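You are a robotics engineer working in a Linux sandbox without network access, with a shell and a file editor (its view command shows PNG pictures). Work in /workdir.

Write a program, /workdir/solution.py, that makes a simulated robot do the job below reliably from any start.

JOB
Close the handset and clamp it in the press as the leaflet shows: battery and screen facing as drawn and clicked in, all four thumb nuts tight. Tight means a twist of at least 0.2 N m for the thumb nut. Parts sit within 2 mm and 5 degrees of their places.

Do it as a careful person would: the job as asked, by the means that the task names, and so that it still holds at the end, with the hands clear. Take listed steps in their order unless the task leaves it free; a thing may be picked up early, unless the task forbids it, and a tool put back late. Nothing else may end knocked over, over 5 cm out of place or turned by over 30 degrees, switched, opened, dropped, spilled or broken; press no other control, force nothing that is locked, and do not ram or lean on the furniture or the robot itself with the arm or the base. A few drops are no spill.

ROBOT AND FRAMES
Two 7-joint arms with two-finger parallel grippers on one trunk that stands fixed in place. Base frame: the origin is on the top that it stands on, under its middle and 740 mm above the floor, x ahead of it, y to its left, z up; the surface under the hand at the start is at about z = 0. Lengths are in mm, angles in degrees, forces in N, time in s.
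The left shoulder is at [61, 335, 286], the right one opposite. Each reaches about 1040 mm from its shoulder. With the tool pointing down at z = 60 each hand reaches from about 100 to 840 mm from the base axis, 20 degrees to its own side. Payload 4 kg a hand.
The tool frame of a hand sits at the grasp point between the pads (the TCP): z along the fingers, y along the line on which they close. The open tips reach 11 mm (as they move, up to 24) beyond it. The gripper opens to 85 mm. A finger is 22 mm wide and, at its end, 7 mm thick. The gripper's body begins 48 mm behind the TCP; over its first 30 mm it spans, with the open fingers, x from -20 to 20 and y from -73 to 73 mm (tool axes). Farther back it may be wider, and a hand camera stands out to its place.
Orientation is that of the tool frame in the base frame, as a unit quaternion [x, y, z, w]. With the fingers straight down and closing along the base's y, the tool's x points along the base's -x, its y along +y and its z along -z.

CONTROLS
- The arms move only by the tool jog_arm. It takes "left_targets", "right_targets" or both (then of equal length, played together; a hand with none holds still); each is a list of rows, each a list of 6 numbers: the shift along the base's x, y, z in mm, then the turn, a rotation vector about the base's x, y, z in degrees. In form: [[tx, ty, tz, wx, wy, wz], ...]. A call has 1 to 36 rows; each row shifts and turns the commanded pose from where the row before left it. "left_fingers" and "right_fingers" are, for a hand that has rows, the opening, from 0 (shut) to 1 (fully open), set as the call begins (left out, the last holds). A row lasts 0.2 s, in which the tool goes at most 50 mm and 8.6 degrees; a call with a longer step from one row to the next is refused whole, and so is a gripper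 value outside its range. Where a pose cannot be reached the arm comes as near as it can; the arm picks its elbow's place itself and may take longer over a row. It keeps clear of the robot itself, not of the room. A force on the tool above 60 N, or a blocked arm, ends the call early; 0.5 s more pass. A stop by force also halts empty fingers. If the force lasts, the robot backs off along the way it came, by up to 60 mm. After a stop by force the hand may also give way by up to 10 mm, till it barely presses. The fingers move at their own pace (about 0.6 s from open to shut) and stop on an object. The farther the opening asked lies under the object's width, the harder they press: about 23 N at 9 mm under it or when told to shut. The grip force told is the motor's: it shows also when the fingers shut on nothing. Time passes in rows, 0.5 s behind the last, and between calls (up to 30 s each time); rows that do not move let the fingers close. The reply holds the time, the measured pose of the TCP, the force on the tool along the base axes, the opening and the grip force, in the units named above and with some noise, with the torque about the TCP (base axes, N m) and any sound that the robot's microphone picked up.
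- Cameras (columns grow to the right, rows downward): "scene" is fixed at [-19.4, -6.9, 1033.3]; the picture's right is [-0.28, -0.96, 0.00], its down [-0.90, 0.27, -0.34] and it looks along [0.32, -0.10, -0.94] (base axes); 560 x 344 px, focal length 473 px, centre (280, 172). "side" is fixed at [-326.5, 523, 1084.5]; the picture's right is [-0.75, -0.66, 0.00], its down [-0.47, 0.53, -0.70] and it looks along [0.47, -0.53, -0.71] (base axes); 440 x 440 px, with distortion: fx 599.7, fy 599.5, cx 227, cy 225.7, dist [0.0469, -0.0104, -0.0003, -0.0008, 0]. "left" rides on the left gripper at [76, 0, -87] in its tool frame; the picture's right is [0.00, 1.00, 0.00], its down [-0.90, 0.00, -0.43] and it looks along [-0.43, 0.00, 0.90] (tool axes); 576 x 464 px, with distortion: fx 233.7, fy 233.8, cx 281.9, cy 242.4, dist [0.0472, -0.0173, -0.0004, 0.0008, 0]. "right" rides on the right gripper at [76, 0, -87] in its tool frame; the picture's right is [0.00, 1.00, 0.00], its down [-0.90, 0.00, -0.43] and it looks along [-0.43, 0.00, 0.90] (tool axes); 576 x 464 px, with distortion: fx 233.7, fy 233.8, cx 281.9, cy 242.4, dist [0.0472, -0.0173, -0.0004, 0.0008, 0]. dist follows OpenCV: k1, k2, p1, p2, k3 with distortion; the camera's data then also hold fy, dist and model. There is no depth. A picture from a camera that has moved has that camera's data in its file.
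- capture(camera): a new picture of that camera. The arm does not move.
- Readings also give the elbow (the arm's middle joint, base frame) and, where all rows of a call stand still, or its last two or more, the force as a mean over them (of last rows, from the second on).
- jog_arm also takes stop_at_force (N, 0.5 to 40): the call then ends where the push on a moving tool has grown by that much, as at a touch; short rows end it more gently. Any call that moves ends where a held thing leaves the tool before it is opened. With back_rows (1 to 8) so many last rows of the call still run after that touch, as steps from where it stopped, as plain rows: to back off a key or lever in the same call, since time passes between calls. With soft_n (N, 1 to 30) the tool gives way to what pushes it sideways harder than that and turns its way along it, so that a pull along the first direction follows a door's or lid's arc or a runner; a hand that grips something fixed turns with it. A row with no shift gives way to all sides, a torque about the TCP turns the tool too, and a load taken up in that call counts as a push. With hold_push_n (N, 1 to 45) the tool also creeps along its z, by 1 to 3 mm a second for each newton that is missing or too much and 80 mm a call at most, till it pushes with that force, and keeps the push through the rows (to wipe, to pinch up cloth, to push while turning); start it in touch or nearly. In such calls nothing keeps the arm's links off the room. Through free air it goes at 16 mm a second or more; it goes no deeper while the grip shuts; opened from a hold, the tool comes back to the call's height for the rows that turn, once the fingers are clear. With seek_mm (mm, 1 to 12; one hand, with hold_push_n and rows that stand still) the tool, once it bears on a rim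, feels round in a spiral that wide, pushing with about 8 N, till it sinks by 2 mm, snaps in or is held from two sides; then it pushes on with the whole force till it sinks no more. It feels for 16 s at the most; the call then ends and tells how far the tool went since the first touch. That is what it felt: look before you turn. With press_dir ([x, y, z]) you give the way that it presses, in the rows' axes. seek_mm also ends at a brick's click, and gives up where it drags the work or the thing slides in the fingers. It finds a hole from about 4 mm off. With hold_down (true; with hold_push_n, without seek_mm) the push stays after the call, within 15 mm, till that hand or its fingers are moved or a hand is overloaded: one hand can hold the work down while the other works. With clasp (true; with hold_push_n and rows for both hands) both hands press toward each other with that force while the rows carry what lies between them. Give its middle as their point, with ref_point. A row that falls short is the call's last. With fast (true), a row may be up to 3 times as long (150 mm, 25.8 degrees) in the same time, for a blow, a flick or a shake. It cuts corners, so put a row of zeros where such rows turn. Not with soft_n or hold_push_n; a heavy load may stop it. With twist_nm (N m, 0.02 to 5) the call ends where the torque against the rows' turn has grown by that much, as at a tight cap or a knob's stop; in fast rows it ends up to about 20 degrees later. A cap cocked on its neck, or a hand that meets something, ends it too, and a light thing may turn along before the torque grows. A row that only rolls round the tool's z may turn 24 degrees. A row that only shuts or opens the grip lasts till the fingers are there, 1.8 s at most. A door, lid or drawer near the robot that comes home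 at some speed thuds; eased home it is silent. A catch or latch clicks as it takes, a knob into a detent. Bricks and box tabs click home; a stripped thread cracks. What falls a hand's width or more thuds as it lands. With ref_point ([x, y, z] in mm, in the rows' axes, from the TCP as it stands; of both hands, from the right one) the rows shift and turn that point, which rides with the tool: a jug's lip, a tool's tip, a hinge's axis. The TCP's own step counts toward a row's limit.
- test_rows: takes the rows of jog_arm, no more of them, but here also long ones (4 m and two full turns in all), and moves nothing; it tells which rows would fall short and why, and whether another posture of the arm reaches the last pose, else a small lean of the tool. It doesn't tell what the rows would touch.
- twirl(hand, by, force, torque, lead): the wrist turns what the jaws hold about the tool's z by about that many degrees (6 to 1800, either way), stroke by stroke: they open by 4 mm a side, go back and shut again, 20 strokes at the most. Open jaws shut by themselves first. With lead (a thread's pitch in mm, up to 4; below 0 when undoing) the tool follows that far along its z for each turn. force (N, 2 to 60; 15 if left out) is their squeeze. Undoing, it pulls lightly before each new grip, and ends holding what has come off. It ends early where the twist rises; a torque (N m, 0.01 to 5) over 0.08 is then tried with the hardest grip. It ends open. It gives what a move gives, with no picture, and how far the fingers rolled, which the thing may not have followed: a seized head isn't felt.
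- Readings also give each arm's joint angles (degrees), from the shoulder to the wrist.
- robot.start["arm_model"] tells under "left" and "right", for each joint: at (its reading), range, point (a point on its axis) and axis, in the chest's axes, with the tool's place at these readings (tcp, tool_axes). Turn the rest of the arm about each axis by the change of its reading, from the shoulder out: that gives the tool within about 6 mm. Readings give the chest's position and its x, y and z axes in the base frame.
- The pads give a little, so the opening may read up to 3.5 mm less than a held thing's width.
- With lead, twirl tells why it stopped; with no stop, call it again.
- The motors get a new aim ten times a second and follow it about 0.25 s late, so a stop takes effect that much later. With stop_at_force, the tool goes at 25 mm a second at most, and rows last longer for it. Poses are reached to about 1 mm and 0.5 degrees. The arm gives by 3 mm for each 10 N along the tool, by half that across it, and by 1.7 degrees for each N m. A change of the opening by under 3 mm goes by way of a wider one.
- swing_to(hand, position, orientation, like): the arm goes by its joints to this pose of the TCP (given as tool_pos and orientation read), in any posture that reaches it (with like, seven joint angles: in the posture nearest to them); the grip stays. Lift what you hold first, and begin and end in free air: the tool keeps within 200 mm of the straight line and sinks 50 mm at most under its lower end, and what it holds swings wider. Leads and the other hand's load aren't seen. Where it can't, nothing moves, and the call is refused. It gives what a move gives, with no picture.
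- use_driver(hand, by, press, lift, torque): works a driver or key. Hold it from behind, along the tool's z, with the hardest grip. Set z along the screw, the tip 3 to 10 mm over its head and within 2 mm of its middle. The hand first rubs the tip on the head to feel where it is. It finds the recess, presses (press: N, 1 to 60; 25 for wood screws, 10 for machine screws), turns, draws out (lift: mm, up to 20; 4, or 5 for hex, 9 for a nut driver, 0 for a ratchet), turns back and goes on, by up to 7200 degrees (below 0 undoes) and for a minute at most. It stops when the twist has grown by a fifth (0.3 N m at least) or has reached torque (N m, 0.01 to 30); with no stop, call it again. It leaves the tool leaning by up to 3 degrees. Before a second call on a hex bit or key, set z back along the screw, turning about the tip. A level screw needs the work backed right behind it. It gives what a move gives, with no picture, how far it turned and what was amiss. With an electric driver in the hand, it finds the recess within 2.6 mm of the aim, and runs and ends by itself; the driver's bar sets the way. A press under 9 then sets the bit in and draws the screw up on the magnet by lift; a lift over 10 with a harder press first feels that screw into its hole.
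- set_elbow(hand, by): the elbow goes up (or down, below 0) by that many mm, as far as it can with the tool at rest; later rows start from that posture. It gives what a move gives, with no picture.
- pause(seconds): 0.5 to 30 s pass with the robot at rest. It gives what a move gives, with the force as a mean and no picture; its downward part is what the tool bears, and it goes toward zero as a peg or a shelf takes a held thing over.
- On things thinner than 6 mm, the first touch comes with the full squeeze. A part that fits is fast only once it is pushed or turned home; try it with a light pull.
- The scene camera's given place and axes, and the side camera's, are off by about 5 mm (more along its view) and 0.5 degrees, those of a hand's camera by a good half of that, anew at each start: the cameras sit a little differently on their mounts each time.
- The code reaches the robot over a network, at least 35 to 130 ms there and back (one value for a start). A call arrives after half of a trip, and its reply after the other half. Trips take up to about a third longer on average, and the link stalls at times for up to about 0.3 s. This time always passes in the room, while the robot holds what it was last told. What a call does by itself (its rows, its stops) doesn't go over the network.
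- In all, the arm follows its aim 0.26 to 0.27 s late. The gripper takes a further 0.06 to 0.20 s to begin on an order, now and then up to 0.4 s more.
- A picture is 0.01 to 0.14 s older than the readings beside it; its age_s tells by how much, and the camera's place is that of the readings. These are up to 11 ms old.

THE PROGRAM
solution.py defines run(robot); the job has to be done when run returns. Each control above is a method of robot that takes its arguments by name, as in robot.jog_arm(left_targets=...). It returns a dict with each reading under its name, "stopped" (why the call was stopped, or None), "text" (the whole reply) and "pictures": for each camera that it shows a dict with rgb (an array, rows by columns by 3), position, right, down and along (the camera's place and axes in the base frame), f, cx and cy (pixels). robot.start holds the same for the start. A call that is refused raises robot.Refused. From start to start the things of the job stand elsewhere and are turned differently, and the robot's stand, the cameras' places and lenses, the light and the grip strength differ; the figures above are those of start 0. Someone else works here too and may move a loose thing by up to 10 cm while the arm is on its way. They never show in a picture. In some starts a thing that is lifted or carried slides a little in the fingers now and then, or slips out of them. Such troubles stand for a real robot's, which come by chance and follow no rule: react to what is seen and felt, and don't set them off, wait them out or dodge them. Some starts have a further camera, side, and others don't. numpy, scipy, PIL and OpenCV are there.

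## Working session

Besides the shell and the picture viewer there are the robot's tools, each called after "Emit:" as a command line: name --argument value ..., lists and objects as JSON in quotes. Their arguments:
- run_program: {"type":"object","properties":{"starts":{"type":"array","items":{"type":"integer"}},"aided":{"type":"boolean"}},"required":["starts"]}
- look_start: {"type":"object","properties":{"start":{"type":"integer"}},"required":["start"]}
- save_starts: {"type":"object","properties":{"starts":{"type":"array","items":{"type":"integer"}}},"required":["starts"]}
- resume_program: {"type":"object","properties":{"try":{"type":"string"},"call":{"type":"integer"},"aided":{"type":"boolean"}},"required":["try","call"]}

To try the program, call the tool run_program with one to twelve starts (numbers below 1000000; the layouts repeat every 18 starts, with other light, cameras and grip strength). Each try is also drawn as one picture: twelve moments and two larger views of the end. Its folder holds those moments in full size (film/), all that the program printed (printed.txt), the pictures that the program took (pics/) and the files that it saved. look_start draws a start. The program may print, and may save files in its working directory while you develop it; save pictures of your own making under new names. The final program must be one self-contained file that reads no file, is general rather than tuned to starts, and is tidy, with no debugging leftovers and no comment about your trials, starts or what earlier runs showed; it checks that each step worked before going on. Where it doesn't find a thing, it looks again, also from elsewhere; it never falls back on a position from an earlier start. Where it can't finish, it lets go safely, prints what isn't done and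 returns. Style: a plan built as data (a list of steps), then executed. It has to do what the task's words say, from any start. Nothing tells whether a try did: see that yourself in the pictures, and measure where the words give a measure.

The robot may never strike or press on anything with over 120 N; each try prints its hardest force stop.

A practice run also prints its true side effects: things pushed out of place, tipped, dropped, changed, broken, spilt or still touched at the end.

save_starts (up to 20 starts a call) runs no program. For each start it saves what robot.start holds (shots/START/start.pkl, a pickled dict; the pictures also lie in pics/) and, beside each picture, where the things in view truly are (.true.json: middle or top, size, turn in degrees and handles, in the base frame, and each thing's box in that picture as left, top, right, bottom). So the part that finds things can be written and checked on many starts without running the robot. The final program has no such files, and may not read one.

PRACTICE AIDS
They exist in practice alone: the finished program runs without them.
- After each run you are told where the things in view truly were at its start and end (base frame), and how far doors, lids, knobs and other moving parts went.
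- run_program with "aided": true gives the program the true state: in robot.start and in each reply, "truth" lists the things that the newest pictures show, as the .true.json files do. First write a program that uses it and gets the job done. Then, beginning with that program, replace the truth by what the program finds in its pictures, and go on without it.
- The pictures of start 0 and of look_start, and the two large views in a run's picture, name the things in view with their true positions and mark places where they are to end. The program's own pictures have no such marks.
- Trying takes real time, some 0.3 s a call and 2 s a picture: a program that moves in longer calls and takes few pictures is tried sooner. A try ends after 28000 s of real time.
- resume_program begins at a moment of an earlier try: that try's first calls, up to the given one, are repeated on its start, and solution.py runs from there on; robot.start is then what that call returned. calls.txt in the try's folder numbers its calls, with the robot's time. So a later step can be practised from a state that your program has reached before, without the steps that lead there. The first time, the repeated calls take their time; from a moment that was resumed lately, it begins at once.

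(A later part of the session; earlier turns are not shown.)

```bash
cd /workdir/dev; ls; wc -l *.py; cat a_core.py
```

```text
a.png
a_core.bak
a_core.py
b.png
b_parts.bak
b_parts.py
c.png
c1.py
c2.py
c3.py
c_see.bak
c_see.py
cal005.npy
cals.pkl
d_job.bak
d_job.py
data.py
dbg.py
ds.py
e_survey.py
ed.py
k1.py
kin.py
lg.sh
m1.py
mk.sh
mkres.py
mont.py
moved.py
p1.py
p10.py
p11.py
p12.py
p13.py
p2.py
p3.py
p4.py
p5.py
p6.py
p7.py
p8.py
p9.py
q1.py
q2.py
spy.py
t1.py
t2.py
t3.py
tab.py
truth.py
vis0.py
vw.py
x1.py
xlib.py
   372 a_core.py
   155 b_parts.py
    25 c1.py
    14 c2.py
     9 c3.py
   307 c_see.py
   535 d_job.py
    15 data.py
    30 dbg.py
    30 ds.py
    32 e_survey.py
     4 ed.py
    17 k1.py
    28 kin.py
   335 m1.py
    22 mkres.py
    12 mont.py
    11 moved.py
    12 p1.py
    27 p10.py
    26 p11.py
    14 p12.py
     6 p13.py
     7 p2.py
    15 p3.py
    13 p4.py
    28 p5.py
    20 p6.py
    16 p7.py
    18 p8.py
    25 p9.py
     4 q1.py
     5 q2.py
    52 spy.py
    13 t1.py
    19 t2.py
     5 t3.py
     9 tab.py
    12 truth.py
    63 vis0.py
    18 vw.py
    29 x1.py
    94 xlib.py
  2503 total
"""Close the handset and clamp it in the screen press, in the leaflet's order.

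The right hand does the work and finds everything with its own camera. Lengths are in mm
and angles in degrees. A pose is a 4x4 matrix; a part's pose lies in its middle, with x
along its length and z along its height.
"""
import contextlib
import functools
import heapq
import itertools
from collections.abc import Callable
from dataclasses import dataclass, field

import cv2
import numpy as np
from scipy import fft
from scipy.spatial.transform import Rotation


class Setback(Exception):
    """A step did not go as meant. It may be tried again after a fresh look."""


# ---------------------------------------------------------------- geometry

UP = np.array([0.0, 0.0, 1.0])


def frame(shift=(0, 0, 0), turn=(0, 0, 0)):
    """The pose with this position and this rotation vector."""
    pose = np.eye(4)
    pose[:3, :3] = cv2.Rodrigues(np.radians(np.array(turn, float)))[0]
    pose[:3, 3] = shift
    return pose


def spin(angle):
    return frame(turn=(0, 0, angle))


FLIP = frame(turn=(180, 0, 0))


def pointing(point, heading, lean=0):
    """The tool pointing down, its camera toward the heading; a lean lowers the camera."""
    return frame(point) @ spin(heading) @ frame(turn=(0, lean, 0)) @ FLIP


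def raised(pose, height):
    return frame((0, 0, height)) @ pose


def backed(pose, distance):
    """The tool drawn back along its fingers."""
    return pose @ frame((0, 0, -distance))


def moved(pose, step):
    """The pose shifted, and turned about its own origin, along the outer axes."""
    result = frame(pose[:3, 3] + step[:3], step[3:])
    result[:3, :3] = result[:3, :3] @ pose[:3, :3]
    return result


def step_to(start, goal):
    """The shift and the turn that lead from one pose to another."""
    turn = cv2.Rodrigues(goal[:3, :3] @ start[:3, :3].T)[0].ravel()
    return np.r_[goal[:3, 3] - start[:3, 3], np.degrees(turn)]


def apply(pose, points):
    return np.asarray(points, float) @ pose[:3, :3].T + pose[:3, 3]


def inverse(pose):
    return np.linalg.inv(pose)


def norm(vectors):
    return np.linalg.norm(vectors, axis=-1)


def wrap(angle):
    return (angle + 180) % 360 - 180


def azimuth(vector):
    return np.degrees(np.arctan2(vector[1], vector[0]))


def slope(pose):
    """The angle between the pose's z axis and the vertical, up or down."""
    return np.degrees(np.arccos(min(1.0, abs(pose[2, 2]))))


def tipping(axis):
    """The shortest turn that takes the vertical into this axis."""
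    side = np.cross(UP, axis)
    return side / max(norm(side), 1e-9) * np.degrees(np.arctan2(norm(side), axis[2]))


def lattice(*axes):
    return np.stack(np.meshgrid(*axes, indexing="ij"), -1).reshape(-1, len(axes))


def ring(radius, height, pitch=45):
    angles = np.radians(range(0, 360, pitch))
    return np.c_[radius * np.cos(angles), radius * np.sin(angles), 0 * angles + height]


@dataclass
class Solid:
    """An upright prism with rounded corners, to be kept clear of."""
    pose: np.ndarray
    size: tuple
    corner: float = 0

    def distance(self, points):
        beyond = abs(apply(inverse(self.pose), points)) - np.array(self.size) / 2
        flat = beyond[..., :2] + self.corner
        side = norm(np.maximum(flat, 0)) + np.minimum(flat.max(-1), 0) - self.corner
        both = np.stack([side, beyond[..., 2]], -1)
        return norm(np.maximum(both, 0)) + np.minimum(both.max(-1), 0)


def column(point, diameter, height):
    return Solid(frame((point[0], point[1], height / 2)), (diameter, diameter, height), diameter / 2)


# ---------------------------------------------------------------- the robot

TRUNK = [column((0, 0), 96, 60), column((0, 0), 36, 2000), Solid(frame((0, 0, 96)), (142, 54, 20))]
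HOVER = 48              # the hand waits and looks this far from where it grips or lets go
WRIST = 310             # from the tool point back to the wrist's bend
HAND_BALLS = np.array(  # x, y, z, radius: camera, its bracket, the box opposite, the wrist
    [(76, 0, -87, 21), (52, 0, -106, 16), (-45, 0, -82, 24), (-45, 0, -103, 24),
     (58, 22, -187, 36), (58, -22, -187, 36), (0, 0, -105, 38)]
    + [(0, 0, z, 46) for z in range(-140, -341, -25)], float)


def tip_depth(gap):
    """How far the fingertips reach beyond the tool point."""
    return float(np.interp(gap, [0, 20, 33, 45, 59, 70, 85], [24, 24.2, 23.3, 21.7, 19.2, 16.4, 11.1]))


def finger_blocks(gap, count=2):
    """The fingers' links as clouds of points in the tool frame."""
    half, tip = gap / 2, tip_depth(gap)
    sections = np.array([  # z, half width, inner and outer y
        (tip, 11, half, half + 7), (tip - 12, 11, half, half + 8), (tip - 36, 12, half, half + 15),
        (tip - 43, 20, half - 1, half + 22), (tip - 53, 20, half - 3, half + 32),
        (-88, 20, 0, 48 + 0.6 * half)])
    along, across, out = lattice(*[np.linspace(0, 1, count)] * 3).T
    blocks = []
    for side, (first, last) in itertools.product((1, -1), zip(sections, sections[1:])):
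        z, width, inner, outer = (first + along[:, None] * (last - first)).T
        blocks.append(np.c_[(2 * across - 1) * width, side * (inner + out * (outer - inner)), z])
    return blocks


def hand_balls(gap, load=()):
    """The hand, with the points of what it holds, as balls in the tool frame."""
    points = np.concatenate(finger_blocks(gap, 3) + [np.reshape(load, (-1, 3))])
    return np.r_[np.c_[points, np.zeros(len(points))], HAND_BALLS]


def clearance(poses, balls, solids):
    """The least distance from the hand at these poses to the solids, or from its body to the table."""
    points = np.array([apply(pose, balls[:, :3]) for pose in poses])
    low, high = points.min((0, 1)) - 70, points.max((0, 1)) + 70
    least = min(25.0, (points[..., 2] - balls[:, 3])[:, balls[:, 3] > 0].min() - 5)
    for solid in solids:
        if norm(np.clip(solid.pose[:3, 3], low, high) - solid.pose[:3, 3]) < norm(solid.size) / 2:
            least = min(least, (solid.distance(points) - balls[:, 3]).min())
    return least


class Chain:
    """The kinematics of one arm, in its posture with the elbow up."""

    def __init__(self, start, side):
        model = start["arm_model"][side]
        chest = frame(start["chest position"])
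        chest[:3, :3] = np.transpose(start["chest axes"])
        self.home, self.limits = np.array(model["at"]), np.array(model["range"])
        self.points, self.axes = apply(chest, model["point"]), np.array(model["axis"]) @ chest[:3, :3].T
        self.tool = frame(model["tcp"])
        self.tool[:3, :3] = np.transpose(model["tool_axes"])
        self.tool = chest @ self.tool
        self.shoulder = np.r_[self.points[0, :2], self.points[1, 2]]

    def forward(self, joints):
        """The tool's pose, and how it moves with each joint."""
        pose, points, axes = np.eye(4), [], []
        for point, axis, angle in zip(self.points, self.axes, joints - self.home):
            points.append(apply(pose, point))
            axes.append(pose[:3, :3] @ axis)
            pose = pose @ frame(point, axis * angle) @ frame(-point)
        pose = pose @ self.tool
        return pose, np.c_[np.radians(np.cross(axes, pose[:3, 3] - points)), axes].T

    def wrist(self, pose):
        """From the shoulder to the wrist."""
        return pose[:3, 3] - WRIST * pose[:3, 2] - self.shoulder

    def twist(self, pose):
        """How far the hand is turned from having its camera on the side away from the shoulder."""
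        upright = frame(turn=-tipping(-pose[:3, 2])) @ pose
        return wrap(azimuth(upright[:3, 0]) - azimuth(self.wrist(pose)))

    def strain(self, pose):
        """A cost for twisting the hand and for swinging the arm far round."""
        return abs(self.twist(pose)) / 25 + max(0, abs(azimuth(self.wrist(pose))) - 60) / 5

    def solve(self, pose):
        """The joint angles for this pose, or None if they would come close to a limit."""
        if not 240 < norm(self.wrist(pose)) < 725:
            return None
        side = self.axes[0, 2]
        joints = np.array([side * azimuth(self.wrist(pose)), 20, 0, 115, 0, 45, side * self.twist(pose)])
        free, weights = [0, 1, 3, 4, 5, 6], np.array([1, 1, 1, 5, 5, 5])
        for _ in range(25):
            reached, rates = self.forward(joints)
            error = weights * step_to(reached, pose)
            if abs(error).max() < 0.3:
                margin = np.minimum(wrap(joints) - self.limits[:, 0], self.limits[:, 1] - wrap(joints))
                return wrap(joints) if (margin > [10, 5, 0, 1.5, 10, 5, 20]).all() else None
            rates = weights[:, None] * rates[:, free]
            change = np.linalg.solve(rates.T @ rates + 0.03 * np.eye(6), rates.T @ error)
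            joints[free] += change * min(1, 25 / abs(change).max())
        return None

    def path(self, start, goal, level, roll=0):
        """Poses from start to goal, crossing at this height or above, clear of the shoulder.

        The last joint's angle at the start, roll, tells which way round the hand is twisted.
        """
        ends = [np.r_[pose[:2, 3], max(pose[2, 3], level), tipping(-pose[:3, 2]), near + wrap(self.twist(pose) - near)]
                for pose, near in ((start, roll), (goal, 0))]
        sweep = azimuth(self.wrist(goal)) - azimuth(self.wrist(start))
        change = ends[1] - ends[0]
        count = max(norm(change[:3]) / 38, np.hypot(norm(change[3:6]), change[6] + sweep) / 8)
        nearest = min(275, norm(self.wrist(start)), norm(self.wrist(goal)))
        poses = []
        for state in np.linspace(*ends, int(count) + 2):
            pose = frame(state[:3], state[3:6])
            wrist = self.wrist(pose @ FLIP)
            needed = np.sqrt(max(nearest ** 2 - wrist[2] ** 2, 0))
            pose[:2, 3] += wrist[:2] * max(needed / norm(wrist[:2]) - 1, 0)
            poses.append(pose @ spin(state[6] + azimuth(wrist)) @ FLIP)
        return poses + [goal]

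    def paths(self, start, goal, roll):
        """Ways from start to goal: ever higher ones, then such that go round the shoulder."""
        levels = (0, 85, 110, 150, 210, 280)
        for level in levels:
            yield self.path(start, goal, level, roll)
        bearings = np.linspace(*[azimuth(self.wrist(pose)) for pose in (start, goal)], 5)
        for (radius, chosen), level in itertools.product(((280, [2]), (215, [1, 2, 3, 4]), (215, range(5))), levels[2:]):
            stops = [pointing((*self.shoulder[:2], level), bearings[k]) @ frame((radius, 0, 0)) for k in chosen]
            legs = zip([start] + stops, stops + [goal])
            yield [pose for leg in legs for pose in self.path(*leg, level, roll if leg[0] is start else 0)]


def subdivided(start, poses, stride=40, twist=8.4):
    """The way through the poses, cut into steps no longer than a row's."""
    result = []
    for pose in poses:
        step = step_to(start, pose)
        count = int(np.ceil(max(norm(step[:3]) / stride, norm(step[3:]) / twist) - 0.01))
        result += [moved(start, step * (k + 1) / count) for k in range(count)]
        start = result[-1] if result else start
    return result


class Arm:
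    """One arm. Every move is reckoned from the measured pose."""

    def __init__(self, robot, side):
        self.robot, self.side, self.reply = robot, side, robot.start
        self.chain = Chain(robot.start, side)
        self.snapped = False

    def call(self, control, **arguments):
        try:
            self.reply = getattr(self.robot, control)(**arguments)
        except self.robot.Refused as refusal:
            raise Setback(f"{control} was refused: {refusal}") from refusal
        self.snapped |= "snap" in self.reply["text"].partition("heard:")[2].split("\n")[0]
        if "left the tool" in (self.reply["stopped"] or ""):
            raise Setback("the part slipped out of the fingers")
        return self.reply["stopped"]

    def read(self, name):
        return np.array(self.reply[f"{self.side}_{name}"], float)

    @property
    def pose(self):
        pose = frame(self.read("tool_pos"))
        pose[:3, :3] = Rotation.from_quat(self.read("orientation")).as_matrix()
        return pose

    @property
    def gap(self):
        return float(self.read("finger_gap"))

    def jog(self, rows, gap=None, **options):
        """Run the rows. Returns why they were stopped, if they were."""
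        if gap is not None:
            options[f"{self.side}_fingers"] = float(np.clip(gap / 85, 0, 1))
        rows = np.reshape(rows, (-1, 6)).round(3).tolist() or [[0.0] * 6]
        for first in range(0, len(rows), 36):
            if self.call("jog_arm", **{f"{self.side}_targets": rows[first:first + 36]}, **options):
                break
        return self.reply["stopped"]

    def follow(self, poses, gap=None, stride=40, **options):
        poses = [self.pose] + subdivided(self.pose, poses, stride)
        return self.jog([step_to(*pair) for pair in zip(poses, poses[1:])], gap, **options)

    def move(self, *poses, gap=None, stride=40):
        """Go through free air."""
        stopped = self.follow(poses, gap, stride)
        miss = norm(step_to(self.pose, poses[-1])[:3])
        if stopped or miss > 8:
            raise Setback(f"a move ended {miss:.0f} mm short: {stopped or 'out of reach'}")

    def settle(self, pose):
        """Take out what friction leaves of a move's error."""
        for _ in range(6):
            error = step_to(self.pose, pose)
            if norm(error[:2]) > 0.55 or abs(error[2]) > 0.7 or norm(error[3:]) > 0.5:
                self.jog([error])

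    def touch(self, pose, force, stride=5):
        """Go slowly toward the pose until something pushes back. Returns the way left."""
        start = self.pose
        way = step_to(start, pose)[:3]
        self.follow([pose], stride=stride, stop_at_force=force)
        return step_to(self.pose, pose)[:3] @ way / norm(way)

    def fingers(self, gap):
        self.jog([], gap)

    def swing(self, pose):
        """Go to the pose by the joints, ending with the elbow up."""
        quaternion = Rotation.from_matrix(pose[:3, :3]).as_quat()
        joints = self.chain.solve(pose)
        if joints is None or self.call("swing_to", hand=self.side, position=pose[:3, 3].tolist(),
                                       orientation=quaternion.tolist(), like=joints.tolist()):
            raise Setback("the arm could not swing to its place")

    def way(self, goal, solids, gap=None, load=()):
        """The lowest way to the goal that is clear of the solids, or None."""
        start, balls = self.pose, hand_balls(max(self.gap, gap or 0), load)
        wanted = min(10, clearance([start, goal], balls, solids) - 1)
        best, most = None, min(wanted, 2) - 0.01
        for path in self.chain.paths(start, goal, self.read("joint angles")[6]):
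            room = clearance(subdivided(start, path, 15), balls, solids)
            if room > most:
                best, most = path, room
            if room >= wanted:
                break
        return best

    def travel(self, goal, solids, gap=None, load=()):
        path = self.way(goal, solids, gap, load)
        if path is None:
            raise Setback("there is no clear way for the hand")
        self.move(*path, gap=gap)
        if abs(self.read("joint angles")[2]) > 35:
            self.call("set_elbow", hand=self.side, by=300)
```

```bash
cd /workdir/dev; cat b_parts.py
```

```text
# ---------------------------------------------------------------- the parts

@dataclass(frozen=True)
class Shape:
    name: str
    size: tuple             # length, width, height
    corner: float           # radius of the outline's corners
    bite: float = 6         # how far the fingertips should reach past its waist
    waist: float = 0        # where it is gripped, above its middle
    bore: float = 0         # diameter of the hole, for the round parts
    hub: float = 0          # height of the narrow foot that it stands on
    period: int = 360       # turned by this angle it fits its place just as well
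    count: int = 1

    @property
    def width(self):
        """Its width between the fingers."""
        return KNOB.size[1] if self is PLATE else self.size[1]

    @property
    def opening(self):
        """The gap at which the fingers come down round it."""
        return self.width + (18 if self.bore else 12)

    @property
    def flat(self):
        """Whether it is gripped by its long edges, rather than by something round."""
        return not self.bore and self is not PLATE

    @property
    def ends(self):
        """The ways up in which it fits its place."""
        return [np.eye(4), FLIP] if self is SLEEVE else [np.eye(4)]

    def askew(self, grip):
        """The angle by which the tool must lean, with this grip, to hold the part upright."""
        return min(np.degrees(np.arccos(np.clip(-(end @ grip)[2, 2], -1, 1))) for end in self.ends)

    def bite_of(self, grip):
        """How far the fingertips reach past the waist with this grip."""
        tips = apply(grip, tip_depth(self.width) * UP)
        return (tips - (tips[0] * self.flat, 0, self.waist)) @ grip[:3, 2]


BASE = Shape("press base", (160, 128, 16), 9)
BLUE_PAD = Shape("blue pad", (124, 59, 4), 8, period=180)
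HANDSET = Shape("open handset", (124, 59, 7), 8)
BATTERY = Shape("battery", (80, 33, 4), 1)
SCREEN = Shape("screen", (124, 59, 4), 8)
RED_PAD = Shape("red pad", (124, 59, 5), 8, bite=5, period=180)
SLEEVE = Shape("sleeve", (14, 14, 19), 7, bite=3.5, bore=6.5, period=15, count=4)
PLATE = Shape("clear plate", (144, 118, 8), 8, bite=5, waist=22, period=180)
KNOB = Shape("knob", (28, 28, 16), 14)
NUT = Shape("thumb nut", (25.5, 25.5, 15), 12.75, waist=2.5, bore=6, hub=5, period=15, count=4)

LEANS = np.array([0, 2.5, -2.5, 5, -5, 9, -9, 14, -14, 20, -20, 27, -27, 35, -35, 45, -45])
KNOB_ON_PLATE = frame((0, 0, 22))
STUDS = [(52, 48), (-52, -48), (-52, 48), (52, -48)]    # on the base, in crosswise order
STUD_TOP, GUIDE_TOP = 34, 16.5                          # above the base's top face
PITCH = 1.0                                             # of the studs' thread
NEIGHBOURS = [                                          # the leaflet, the tray and the cloth, in the base's frame
    (frame((168, 0, -8), (0, 30, 0)) @ frame((50, 0, 150)), (100, 1200, 310)),
    (frame((5, -535, 7)), (180, 350, 30)),
    (frame((-180, -540, 14)), (150, 280, 44))]


@dataclass(eq=False)
class Part:
    shape: Shape
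    pose: np.ndarray
    score: float = 0
    views: list = field(default_factory=list)   # the pictures that show it at this pose

    @property
    def position(self):
        return self.pose[:3, 3]

    @property
    def bottom(self):
        return apply(self.pose, hull_points(self.shape))[:, 2].min()

    @property
    def top(self):
        return apply(self.pose, hull_points(self.shape))[:, 2].max()

    @property
    def lying(self):
        return slope(self.pose) > 60

    def solids(self):
        solids = [Solid(self.pose, self.shape.size, self.shape.corner)]
        if self.shape is PLATE:
            solids.append(Solid(self.pose @ frame((0, 0, 15)), (28, 28, 30), 14))
        if self.shape is BASE:
            solids += [Solid(self.pose @ pose, size) for pose, size in NEIGHBOURS]
            for x, y in np.sign(STUDS):
                solids.append(Solid(self.pose @ frame((52 * x, 48 * y, 8)), (6, 6, 2 * STUD_TOP), 3))
                solids.append(Solid(self.pose @ frame((60 * x, 27.5 * y, 8)), (15, 15, 2 * GUIDE_TOP)))
        return solids


@functools.cache
def hull_points(shape):
    """Points round a part's rims."""
    half = np.array(shape.size) / 2
    if not shape.bore:
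        return lattice(np.linspace(-1, 1, 9), np.linspace(-1, 1, 5), (-1, 1)) * half
    rims = [(half[0], half[2]), (half[0], shape.hub - half[2]), (shape.bore, -half[2])]
    return np.concatenate([ring(*rim, 30) for rim in rims])


def tips_level(tool, gap):
    """The height of the fingertips' lowest corner."""
    return apply(tool, lattice((-11, 11), (-gap / 2 - 7, gap / 2 + 7), [tip_depth(gap)]))[:, 2].min()


def grips(part, most=45):
    """Ways to take hold of a part, leaning at most so far from square: (cost, the tool's pose, the part).

    A flat part is best gripped in its middle, with the fingertips well past its underside.
    """
    shape, headings, holds, floor = part.shape, range(0, 360, 15), [(0, 0, part.shape.bite)], part.bottom
    if shape.flat:
        places = np.linspace(-0.36, 0.36, 7) * shape.size[0]
        headings, holds, floor = (0, 180), lattice(places, [0], (shape.bite, shape.size[2] / 2 - 0.3)), 0
    for heading, quarter, lean in itertools.product(headings, range(0, 360, 90), LEANS[abs(LEANS) <= most]):
        square, slant = part.pose @ pointing(shape.waist * UP, heading, quarter), frame(turn=(0, lean, 0))
        for hold in holds if abs(square[2, 1]) < 0.6 and (square @ slant)[2, 2] < -0.53 else []:
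            tool = backed(square @ frame(hold) @ slant, tip_depth(shape.width))
            lift = max(0, floor + 0.3 - tips_level(tool, shape.width))
            tool = frame(lift * UP + min(lift, 6) * np.tan(np.radians(lean)) * square[:3, 0]) @ tool
            grip = inverse(part.pose) @ tool
            if shape.bite_of(grip) > 1.2:
                leaning = 2 * shape.askew(grip) + slope(tool) + 150 * abs(tool[2, 1])
                yield leaning + abs(hold[0]) + 6 * (shape.bite - hold[2]), tool, part


def ranked(options, chain, balls, solids, retreat):
    """Yield the options that the arm can reach and leave untouched, cheapest first.

    An option starts with its cost and a tool pose; retreat(pose, mm) is the way out from there.
    """
    numbers = itertools.count()
    queue = [(option[0] + chain.strain(option[1]), next(numbers), False, option) for option in options]
    heapq.heapify(queue)
    while queue:
        cost, number, checked, option = heapq.heappop(queue)
        if checked:
            yield option
            continue
        poses = [retreat(option[1], distance) for distance in (1.5, 10, 25, HOVER)]
        if chain.solve(poses[0]) is not None and chain.solve(poses[-1]) is not None:
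            room = clearance(poses, balls, solids)
            if room > 1:
                heapq.heappush(queue, (cost + 2 * max(0, 9 - room) ** 1.5, number, True, option))
```

```bash
cd /workdir/dev; cat c_see.py
```

```text
# ---------------------------------------------------------------- pictures

class Mount:
    """How the hand's camera sits off the place that the robot gives for it."""
    error = np.eye(4)


class View:
    """A picture of the hand's camera."""

    def __init__(self, picture, tool, gap, mount, load=()):
        self.image, self.tool, self.mount = np.float32(picture["rgb"]), tool, mount
        self.given = frame(picture["position"])
        self.given[:3, :3] = np.transpose([picture["right"], picture["down"], picture["along"]])
        self.focal = np.array([picture["f"], picture.get("fy", picture["f"])])
        self.centre = np.array([picture["cx"], picture["cy"]])
        self.lens = picture.get("dist", np.zeros(5))
        self.free = np.zeros(self.image.shape[:2], np.uint8)
        self.free[4:-75, 4:-4] = 1          # the gripper's body fills the lowest rows
        for block in finger_blocks(gap) + ([load] if len(load) else []):
            cv2.fillConvexPoly(self.free, cv2.convexHull(self.project(apply(tool, block)).astype(np.int32)), 0)
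        self.free = cv2.erode(self.free, np.ones((5, 5), np.uint8))

    @property
    def camera(self):
        return self.given @ self.mount.error

    def project(self, points, camera=None):
        """The columns and rows at which these points show."""
        seen = apply(inverse(self.camera if camera is None else camera), points)
        flat = np.clip(seen[..., :2] / np.maximum(seen[..., 2:], 1), -1.6, 1.6)
        square = np.minimum((flat ** 2).sum(-1, keepdims=True), 3)
        k1, k2, p1, p2, k3 = self.lens
        radial = 1 + square * (k1 + square * (k2 + square * k3)) + 2 * (flat @ [p2, p1])[..., None]
        return (flat * radial + square * [p2, p1]) * self.focal + self.centre

    def colours(self, pixels):
        grid = np.float32(pixels).reshape(-1, *pixels.shape[-2:])
        return cv2.remap(self.image, grid, None, cv2.INTER_CUBIC).reshape(*pixels.shape[:-1], 3)

    def shows(self, pixels):
        columns, rows = np.moveaxis(np.clip(pixels, 0, np.array(self.free.shape[::-1]) - 1).astype(int), -1, 0)
        return self.free[rows, columns] > 0


@functools.cache
def outline(size, corner):
    """Points round a rectangle with rounded corners, and their outward normals."""
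    points, normals = [], []
    for quarter in range(4):
        turn = spin(90 * quarter)[:3, :3]
        ahead, aside = np.roll(size[:2], quarter) / 2 - corner
        count = int(aside / 2)
        angles = np.radians(np.r_[np.zeros(count), np.arange(7.5, 90, 15) if corner > 2 else []])
        offsets = np.r_[(np.arange(count) + 0.5) / max(count, 1) * 2 - 1, np.ones(len(angles) - count)] * aside
        outward = np.c_[np.cos(angles), np.sin(angles), 0 * angles]
        points.append((np.c_[0 * angles + ahead, offsets, 0 * angles] + corner * outward) @ turn.T)
        normals.append(outward @ turn.T)
    return np.concatenate(points), np.concatenate(normals)


@dataclass
class Looks:
    """What a part looks like."""
    levels: tuple           # the heights that its underside is likely to rest at
    least: float            # the least score at which it counts as seen
    tint: tuple             # the mix of red, green and blue in which it outshines what lies round it
    patches: list           # (colour, points); the first one sets the brightness
    inlays: tuple = ()      # (size, middle, 1 if it outshines the rest, else -1)


DARK, BLACK, WHITE, GREY = (43, 37, 31), (41, 37, 33), (183, 165, 137), (110, 98, 83)
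PAD_POINTS = lattice((-55, -20, 20, 55), (-24, 0, 24), [2])
LOOKS = {
    BASE: Looks((0,), 0.6, (1, 0, -0.6),
                [(GREY, lattice((-74, -30, 0, 30, 74), (-57, 0, 57), [8])),
                 (DARK, np.r_[lattice((-65, 65), (-27, 27), [24]), lattice((-59, 59), (-32.5, 32.5), [24])])]),
    BLUE_PAD: Looks((14, 5, 0), 0.6, (-1, 0, 1), [((46, 86, 124), PAD_POINTS)]),
    RED_PAD: Looks((14, 5, 0), 0.6, (1, -1, 0), [((138, 45, 26), PAD_POINTS)]),
    HANDSET: Looks((14, 5, 0), 0.35, (1, 0.3, -0.7),
                   [((126, 111, 91), lattice((-25, 2, 30), [18.5], [2.6])),
                    (DARK, lattice((-35, -5, 25), (-18, 0), [0])),
                    ((132, 70, 21), lattice([54], (0, 6, 12), [2])),
                    ((104, 78, 50), lattice([43], (-20, -8, 4), [-1]))],
                   [((20, 13), (-25, 18.5, 2.6), 1), ((26, 13), (2.1, 18.5, 2.6), 1), ((24, 13), (30.2, 18.5, 2.6), 1),
                    ((7.5, 21.7), (54, 6.2, 2.1), 1), ((80.6, 34), (-2.6, -7.5, -0.3), -1)]),
    BATTERY: Looks((14, 5, 0), 0.35, (0.3, 0, -1),
                   [((165, 108, 20), lattice([36], (-11, 0, 11), [2])),
                    (DARK, lattice((-36, -14, -2, 26), (-11, 0, 11), [2])),
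                    (WHITE, lattice([-26], (-10, 0, 10), [2]))],
                   [((9.4, 24.3), (-26.1, 0, 2.3), -1)]),
    SCREEN: Looks((14, 5, 0), 0.45, (0.5, 0.5, 0.5),
                  [(WHITE, lattice((-49, 49, 58), (-10, 10), [2])),
                   (DARK, lattice((-38, 0, 38), (-19, 0, 19), [2])),
                   (WHITE, lattice([53.3], (-15, 15), [2])), (GREY, lattice([-53.3], (-15, 15), [2]))],
                  [((88.7, 50.7), (0, 0, 2.5), -1)]),
    SLEEVE: Looks((0, 5), 0.28, (0.7, 0.5, 0), [(WHITE, ring(5.2, 9.5)), (DARK, ring(0.7, 9.5))]),
    NUT: Looks((0, 5), 0.25, (1, -1, 0), [((157, 29, 20), ring(8, 7.5)), (DARK, ring(0.7, 7.5))]),
    KNOB: Looks((23, 18), 0.45, (-0.5, -0.5, -0.5),
                [((125, 116, 95), ring(40, -18)), (DARK, np.r_[ring(5, 8), ring(11, 8)])]),
    PLATE: Looks((5, 0), 0.3, (-2.5, 1.6, 0.6), [(BLACK, ring(9, 30))]),
}


def edges(shape, eye):
    """The edges that a part shows to an eye in its frame: points, their directions, the ways outward."""
    points, normals = outline(shape.size, shape.corner)
    along, top, bottom = np.cross(UP, normals), shape.size[2] / 2, shape.hub - shape.size[2] / 2
    rays = (eye - points) / norm(eye)
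    facing = (rays * normals).sum(1)
    apart = facing * abs(rays[:, 2]) * (top - bottom) > 0.012 * norm(eye)
    found = []
    for side, height in ((1, top), (-1, bottom)):
        if side * (eye[2] - height) > 0:
            chosen = (facing <= 0) | apart
            found.append((points[chosen] + height * UP, along[chosen], normals[chosen]))
            if shape.bore and abs(eye[2]) > 0.4 * norm(eye):
                found.append((normals * shape.bore / 2 + side * top * UP, along, -normals))
        else:
            chosen = (facing > 0) & ((facing < 0.35) | bool(shape.bore))    # more aslant, what it rests on shows
            found.append((points[chosen] + height * UP, along[chosen], normals[chosen] + side * UP))
    if shape.corner == shape.size[0] / 2 and norm(eye[:2]) > 0.3 * norm(eye):
        reach = np.degrees(np.arccos(min(1, shape.corner / norm(eye[:2]))))
        for angle in azimuth(eye) + np.array([reach, -reach]):
            line = apply(spin(angle), lattice([shape.corner], [0], np.arange(bottom + 2, top - 1, 2.5)))
            found.append((line, 0 * line + UP, line * [1, 1, 0]))
    for size, middle, sign in LOOKS[shape].inlays:
        points, normals = outline(size, 1)
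        found.append((points + middle, np.cross(UP, normals), sign * normals))
    return [np.concatenate(each) for each in zip(*found)]


def matches(shape, pose, view, reach):
    """For the part's edge points in view: the nearby edge in the picture, its normal and its contrast."""
    points, *ways = edges(shape, apply(inverse(pose), view.camera[:3, 3]))
    pixels = view.project(apply(pose, points))
    along, outward = (view.project(apply(pose, points + 0.1 * way)) - pixels for way in ways)
    along /= np.maximum(norm(along), 1e-9)[:, None]
    across = along[:, ::-1] * [1, -1]
    across *= np.where((across * outward).sum(1, keepdims=True) < 0, -1, 1)
    steps = np.arange(-reach - 1.5, reach + 1.6, 0.5)
    lines = pixels[:, None] + steps[:, None] * across[:, None]
    profile = view.colours(lines + np.multiply.outer([-1, 0, 1], along)[:, :, None]).mean(0)
    drop = profile[:, :-2] - profile[:, 2:]
    change = np.maximum(drop @ LOOKS[shape].tint, 0.1 * norm(drop))
    before, here, after = change[:, :-2], change[:, 1:-1], change[:, 2:]
    peaks = np.where((here >= before) & (here > after), here, 0)
    places = steps[2:-2] + 0.25 * (before - after) / np.minimum(before - 2 * here + after, -1e-6)
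    best = np.arange(len(points)), (np.sqrt(peaks) * np.exp(-0.5 * (steps[2:-2] / reach) ** 2)).argmax(1)
    targets = pixels + np.clip(places[best], -reach - 1, reach + 1)[:, None] * across
    seen = view.shows(lines).all(1)
    return points[seen], targets[seen], across[seen], np.minimum(peaks[best][seen] / 6, 1)


def fit(shape, pose, views, play, reaches=(5, 3, 2, 1.5), mount_play=(0,) * 6, axes=None):
    """Move a part's pose, within its play along and about its axes, till its edges meet the pictures'.

    With mount_play the camera's mount is corrected as well. With axes the play is in that frame.
    """
    axes = pose if axes is None else axes
    spread, values, mount = np.r_[play, mount_play], np.zeros(12), views[0].mount
    free, first, inner = np.flatnonzero(spread), mount.error, inverse(axes) @ pose

    def state(values):
        return axes @ frame(values[:3], values[3:6]) @ inner, first @ frame(values[6:9], values[9:])

    def misses(values):
        at, error = state(values)
        return np.concatenate([((view.project(apply(at, points), view.given @ error) - targets) * across).sum(1)
                               for view, (points, targets, across, _) in zip(views, found)])

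    for reach in reaches:
        found = [matches(shape, state(values)[0], view, reach) for view in views]
        contrast, miss = np.concatenate([each[3] for each in found]), misses(values)
        rates = np.array([misses(values + 0.01 * np.eye(12)[k]) - miss for k in free]).T * 100
        change = np.zeros(len(free))
        for scale in (reach, reach / 2, reach / 4, reach / 4):
            weights = contrast ** 2 / (1 + ((miss + rates @ change) / scale) ** 2) ** 2
            change = -np.linalg.solve(rates.T * weights @ rates + np.diag(spread[free] ** -2.0),
                                      rates.T * weights @ miss + values[free] / spread[free] ** 2)
        values[free] += change
        mount.error = state(values)[1]
    return state(values)[0]


def support(shape, pose, view, share=0.6):
    """The share of the part's edges that the picture bears out; zero if too few of them are in view."""
    points, targets, _, contrast = matches(shape, pose, view, 1.5)
    if len(points) < share * len(edges(shape, apply(inverse(pose), view.camera[:3, 3]))[0]):
        return 0.0
    return np.mean(contrast * np.exp(-(norm(view.project(apply(pose, points)) - targets) / 1.2) ** 2))


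def likeness(shape, pose, view):
    """How well the picture's colours agree with the part's, from 0 to 1, however bright the light."""
    eye = apply(inverse(pose), view.camera[:3, 3])
    openness = np.clip(eye[2] / norm(eye) / 0.6, -1, 1) if shape.bore else 1
    gain, scores = None, []
    for colour, points in LOOKS[shape].patches[:None if abs(openness) == 1 else 1]:
        pixels = view.project(apply(pose, points * [1, 1, openness]))
        if view.shows(pixels).any():
            wanted = np.log(np.add(colour, 40))
            errors = np.log(np.maximum(view.colours(pixels[view.shows(pixels)]), 0) + 40) - wanted
            light, hue = errors.mean(1), errors.std(1) / (0.08 + 0.45 * wanted.std())
            gain = np.clip(np.median(light), -0.35, 0.35) if gain is None else gain
            if colour is DARK:
                light, hue = np.maximum(light, gain), hue / 4
            scores.append(np.exp(-((light - gain) / 0.55) ** 2 - hue ** 2).mean())
    return np.sqrt(np.mean(scores) * min(scores)) if scores else 0.0


def proposals(shape, rest, view, count):
    """The poses, turned and shifted from a way of resting, at which a part's outline fits best."""
    cell, eye = min(3, shape.size[1] / 13), view.camera[:3, 3]
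    cells = fft.next_fast_len(int(2.2 * eye[2] / cell))
    span, top = (np.arange(cells) - cells / 2) * cell, apply(rest, hull_points(shape))[:, 2].max()
    ground = lattice(eye[0] + span, eye[1] + span, [top]).reshape(cells, cells, 3)
    pixels = view.project(ground)
    along_x, along_y = np.gradient(cv2.GaussianBlur(view.colours(pixels) @ np.float32(LOOKS[shape].tint), (0, 0), 0.8))
    spectrum = fft.fft2((along_x + 1j * along_y) * view.shows(pixels) / (np.hypot(along_x, along_y) + 4))
    points, _, outward = edges(shape, apply(inverse(rest), 1e4 * UP))
    yaws = range(0, 360, 6 if shape.corner < shape.size[0] / 2 else 20 if slope(rest) > 1 else 360)
    scores = []
    for yaw in yaws:
        turn, pattern = (spin(yaw) @ rest)[:2, :3], np.zeros_like(spectrum)
        np.add.at(pattern, tuple(np.rint(turn @ points.T / cell).astype(int)), -outward @ turn.T @ [1, 1j])
        scores.append(fft.ifft2(spectrum * fft.fft2(pattern).conj()).real / len(points))
    best = np.max(scores, 0)
    peaks = np.argwhere((best == cv2.dilate(best, np.ones((7, 7)))) & (best > 0.12))
    peaks = sorted(map(tuple, peaks), key=lambda peak: -best[peak])[:count]
    return [frame(ground[peak] * [1, 1, 0]) @ spin(yaws[np.argmax([score[peak] for score in scores])]) @ rest
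            for peak in peaks]


def score(shape, pose, view):
    return support(shape, pose, view) * likeness(shape, pose, view)


def facing(shape, pose, view):
    """The pose, or the pose turned end for end if that looks more like the picture."""
    return max((pose, pose @ spin(180)), key=lambda each: score(shape, each, view))


def measure(shape, pose, views, levels):
    """The part that lies near this pose, as the pictures that show it place it.

    It stands flat on one of the levels, unless a pose of its own fits clearly better.
    """
    views = [view for view in views if norm(view.camera[:2, 3] - pose[:2, 3]) < 1.3 * view.camera[2, 3]
             and support(shape, pose, view) > 0]
    if not views:
        return Part(shape, pose)
    nearest = max(views, key=lambda view: score(shape, pose, view))
    ray, turn = pose[:3, 3] - nearest.camera[:3, 3], 0 if shape.bore else 5
    upright = moved(pose, np.r_[0, 0, 0, -tipping(pose[:3, 2])])
    tried = [(0, fit(shape, frame(ray * (level + shape.size[2] / 2 - pose[2, 3]) / ray[2]) @ upright, views,
                     (3, 3, 0, 0, 0, turn), (4, 2.5, 1.5))) for level in levels if slope(pose) < 60]
    tried.append((0.1, fit(shape, pose, views, (3, 3, 3, 15, 15, turn), (4, 3, 3, 2, 2, 1.5))))
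    supports = [np.array([support(shape, each, view) for view in views]) for _, each in tried]
    choice = np.argmax([np.mean(each ** 2) ** 0.5 - doubt for each, (doubt, _) in zip(supports, tried)])
    pose = tried[choice][1]
    scores = supports[choice] * [likeness(shape, pose, view) for view in views]
    best = np.sqrt(np.sort(np.r_[scores, 0.6 * scores.max() * (len(views) < 3)])[-2:].prod())
    return Part(shape, pose, best, [view for view, each in zip(views, scores) if each > 0.4 * best])


def find(shape, views, wanted, chance, levels):
    """Up to so many parts of a shape. chance(point) tells how likely one is to lie there, from 0 to 1."""
    if shape is PLATE:
        knobs = find(KNOB, views, wanted, chance, np.add(levels, 18))
        return [plate_at(knob, levels) for knob in knobs]
    rests = [frame((0, 0, level + shape.size[2] / 2)) for level in levels[::2]]
    if shape is SLEEVE:
        rests.append(frame((0, 0, levels[0] + 7), (0, 90, 0)))
    found, parts = [], []
    for rest, view in itertools.product(rests, views):
        for pose in proposals(shape, rest, view, 16 if shape.bore else 4):
            if chance(pose[:3, 3]):
                pose = facing(shape, fit(shape, pose, [view], (5, 5, 0, 0, 0, 5), (4, 2)), view)
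                if score(shape, pose, view) > 0.15 and not any(
                        view in part.views and norm(pose[:2, 3] - part.position[:2]) < 4
                        and abs(slope(pose) - slope(part.pose)) < 45 for part in found):
                    found.append(measure(shape, pose, views, levels))
    for part in found:
        part.score *= chance(part.position) * (0.55 if part.lying else 1)   # any bright strip looks like a lying sleeve
    for part in sorted(found, key=lambda part: min(slope(part.pose), 40) / 2000 - part.score):
        if part.score > LOOKS[shape].least and part.bottom > -2 and all(
                norm(part.position - other.position) > 0.9 * shape.size[1] for other in parts):
            parts.append(part)
    return parts[:wanted]


def base_in(view):
    """The pose of the press's base, or None if it doesn't show. The camera's mount may still be off."""
    rest = frame((0, 0, BASE.size[2] / 2))
    for pose in proposals(BASE, rest, view, 4):
        pose = fit(BASE, pose, [view], (5, 5, 6, 3, 3, 5), (4, 4, 3, 2, 1.5))
        if score(BASE, pose, view) > LOOKS[BASE].least:
            return frame(pose[:3, 3] * [1, 1, 0]) @ spin(wrap(2 * azimuth(pose[:3, 0])) / 2) @ rest
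    return None


def plate_at(knob, levels):
    """The clear plate under its knob."""
    poses = [knob.pose @ inverse(KNOB_ON_PLATE) @ spin(yaw) for yaw in range(0, 180, 2)]
    best = max(poses, key=lambda pose: sum(support(PLATE, pose, view) for view in knob.views))
    return measure(PLATE, best, knob.views, levels)
```

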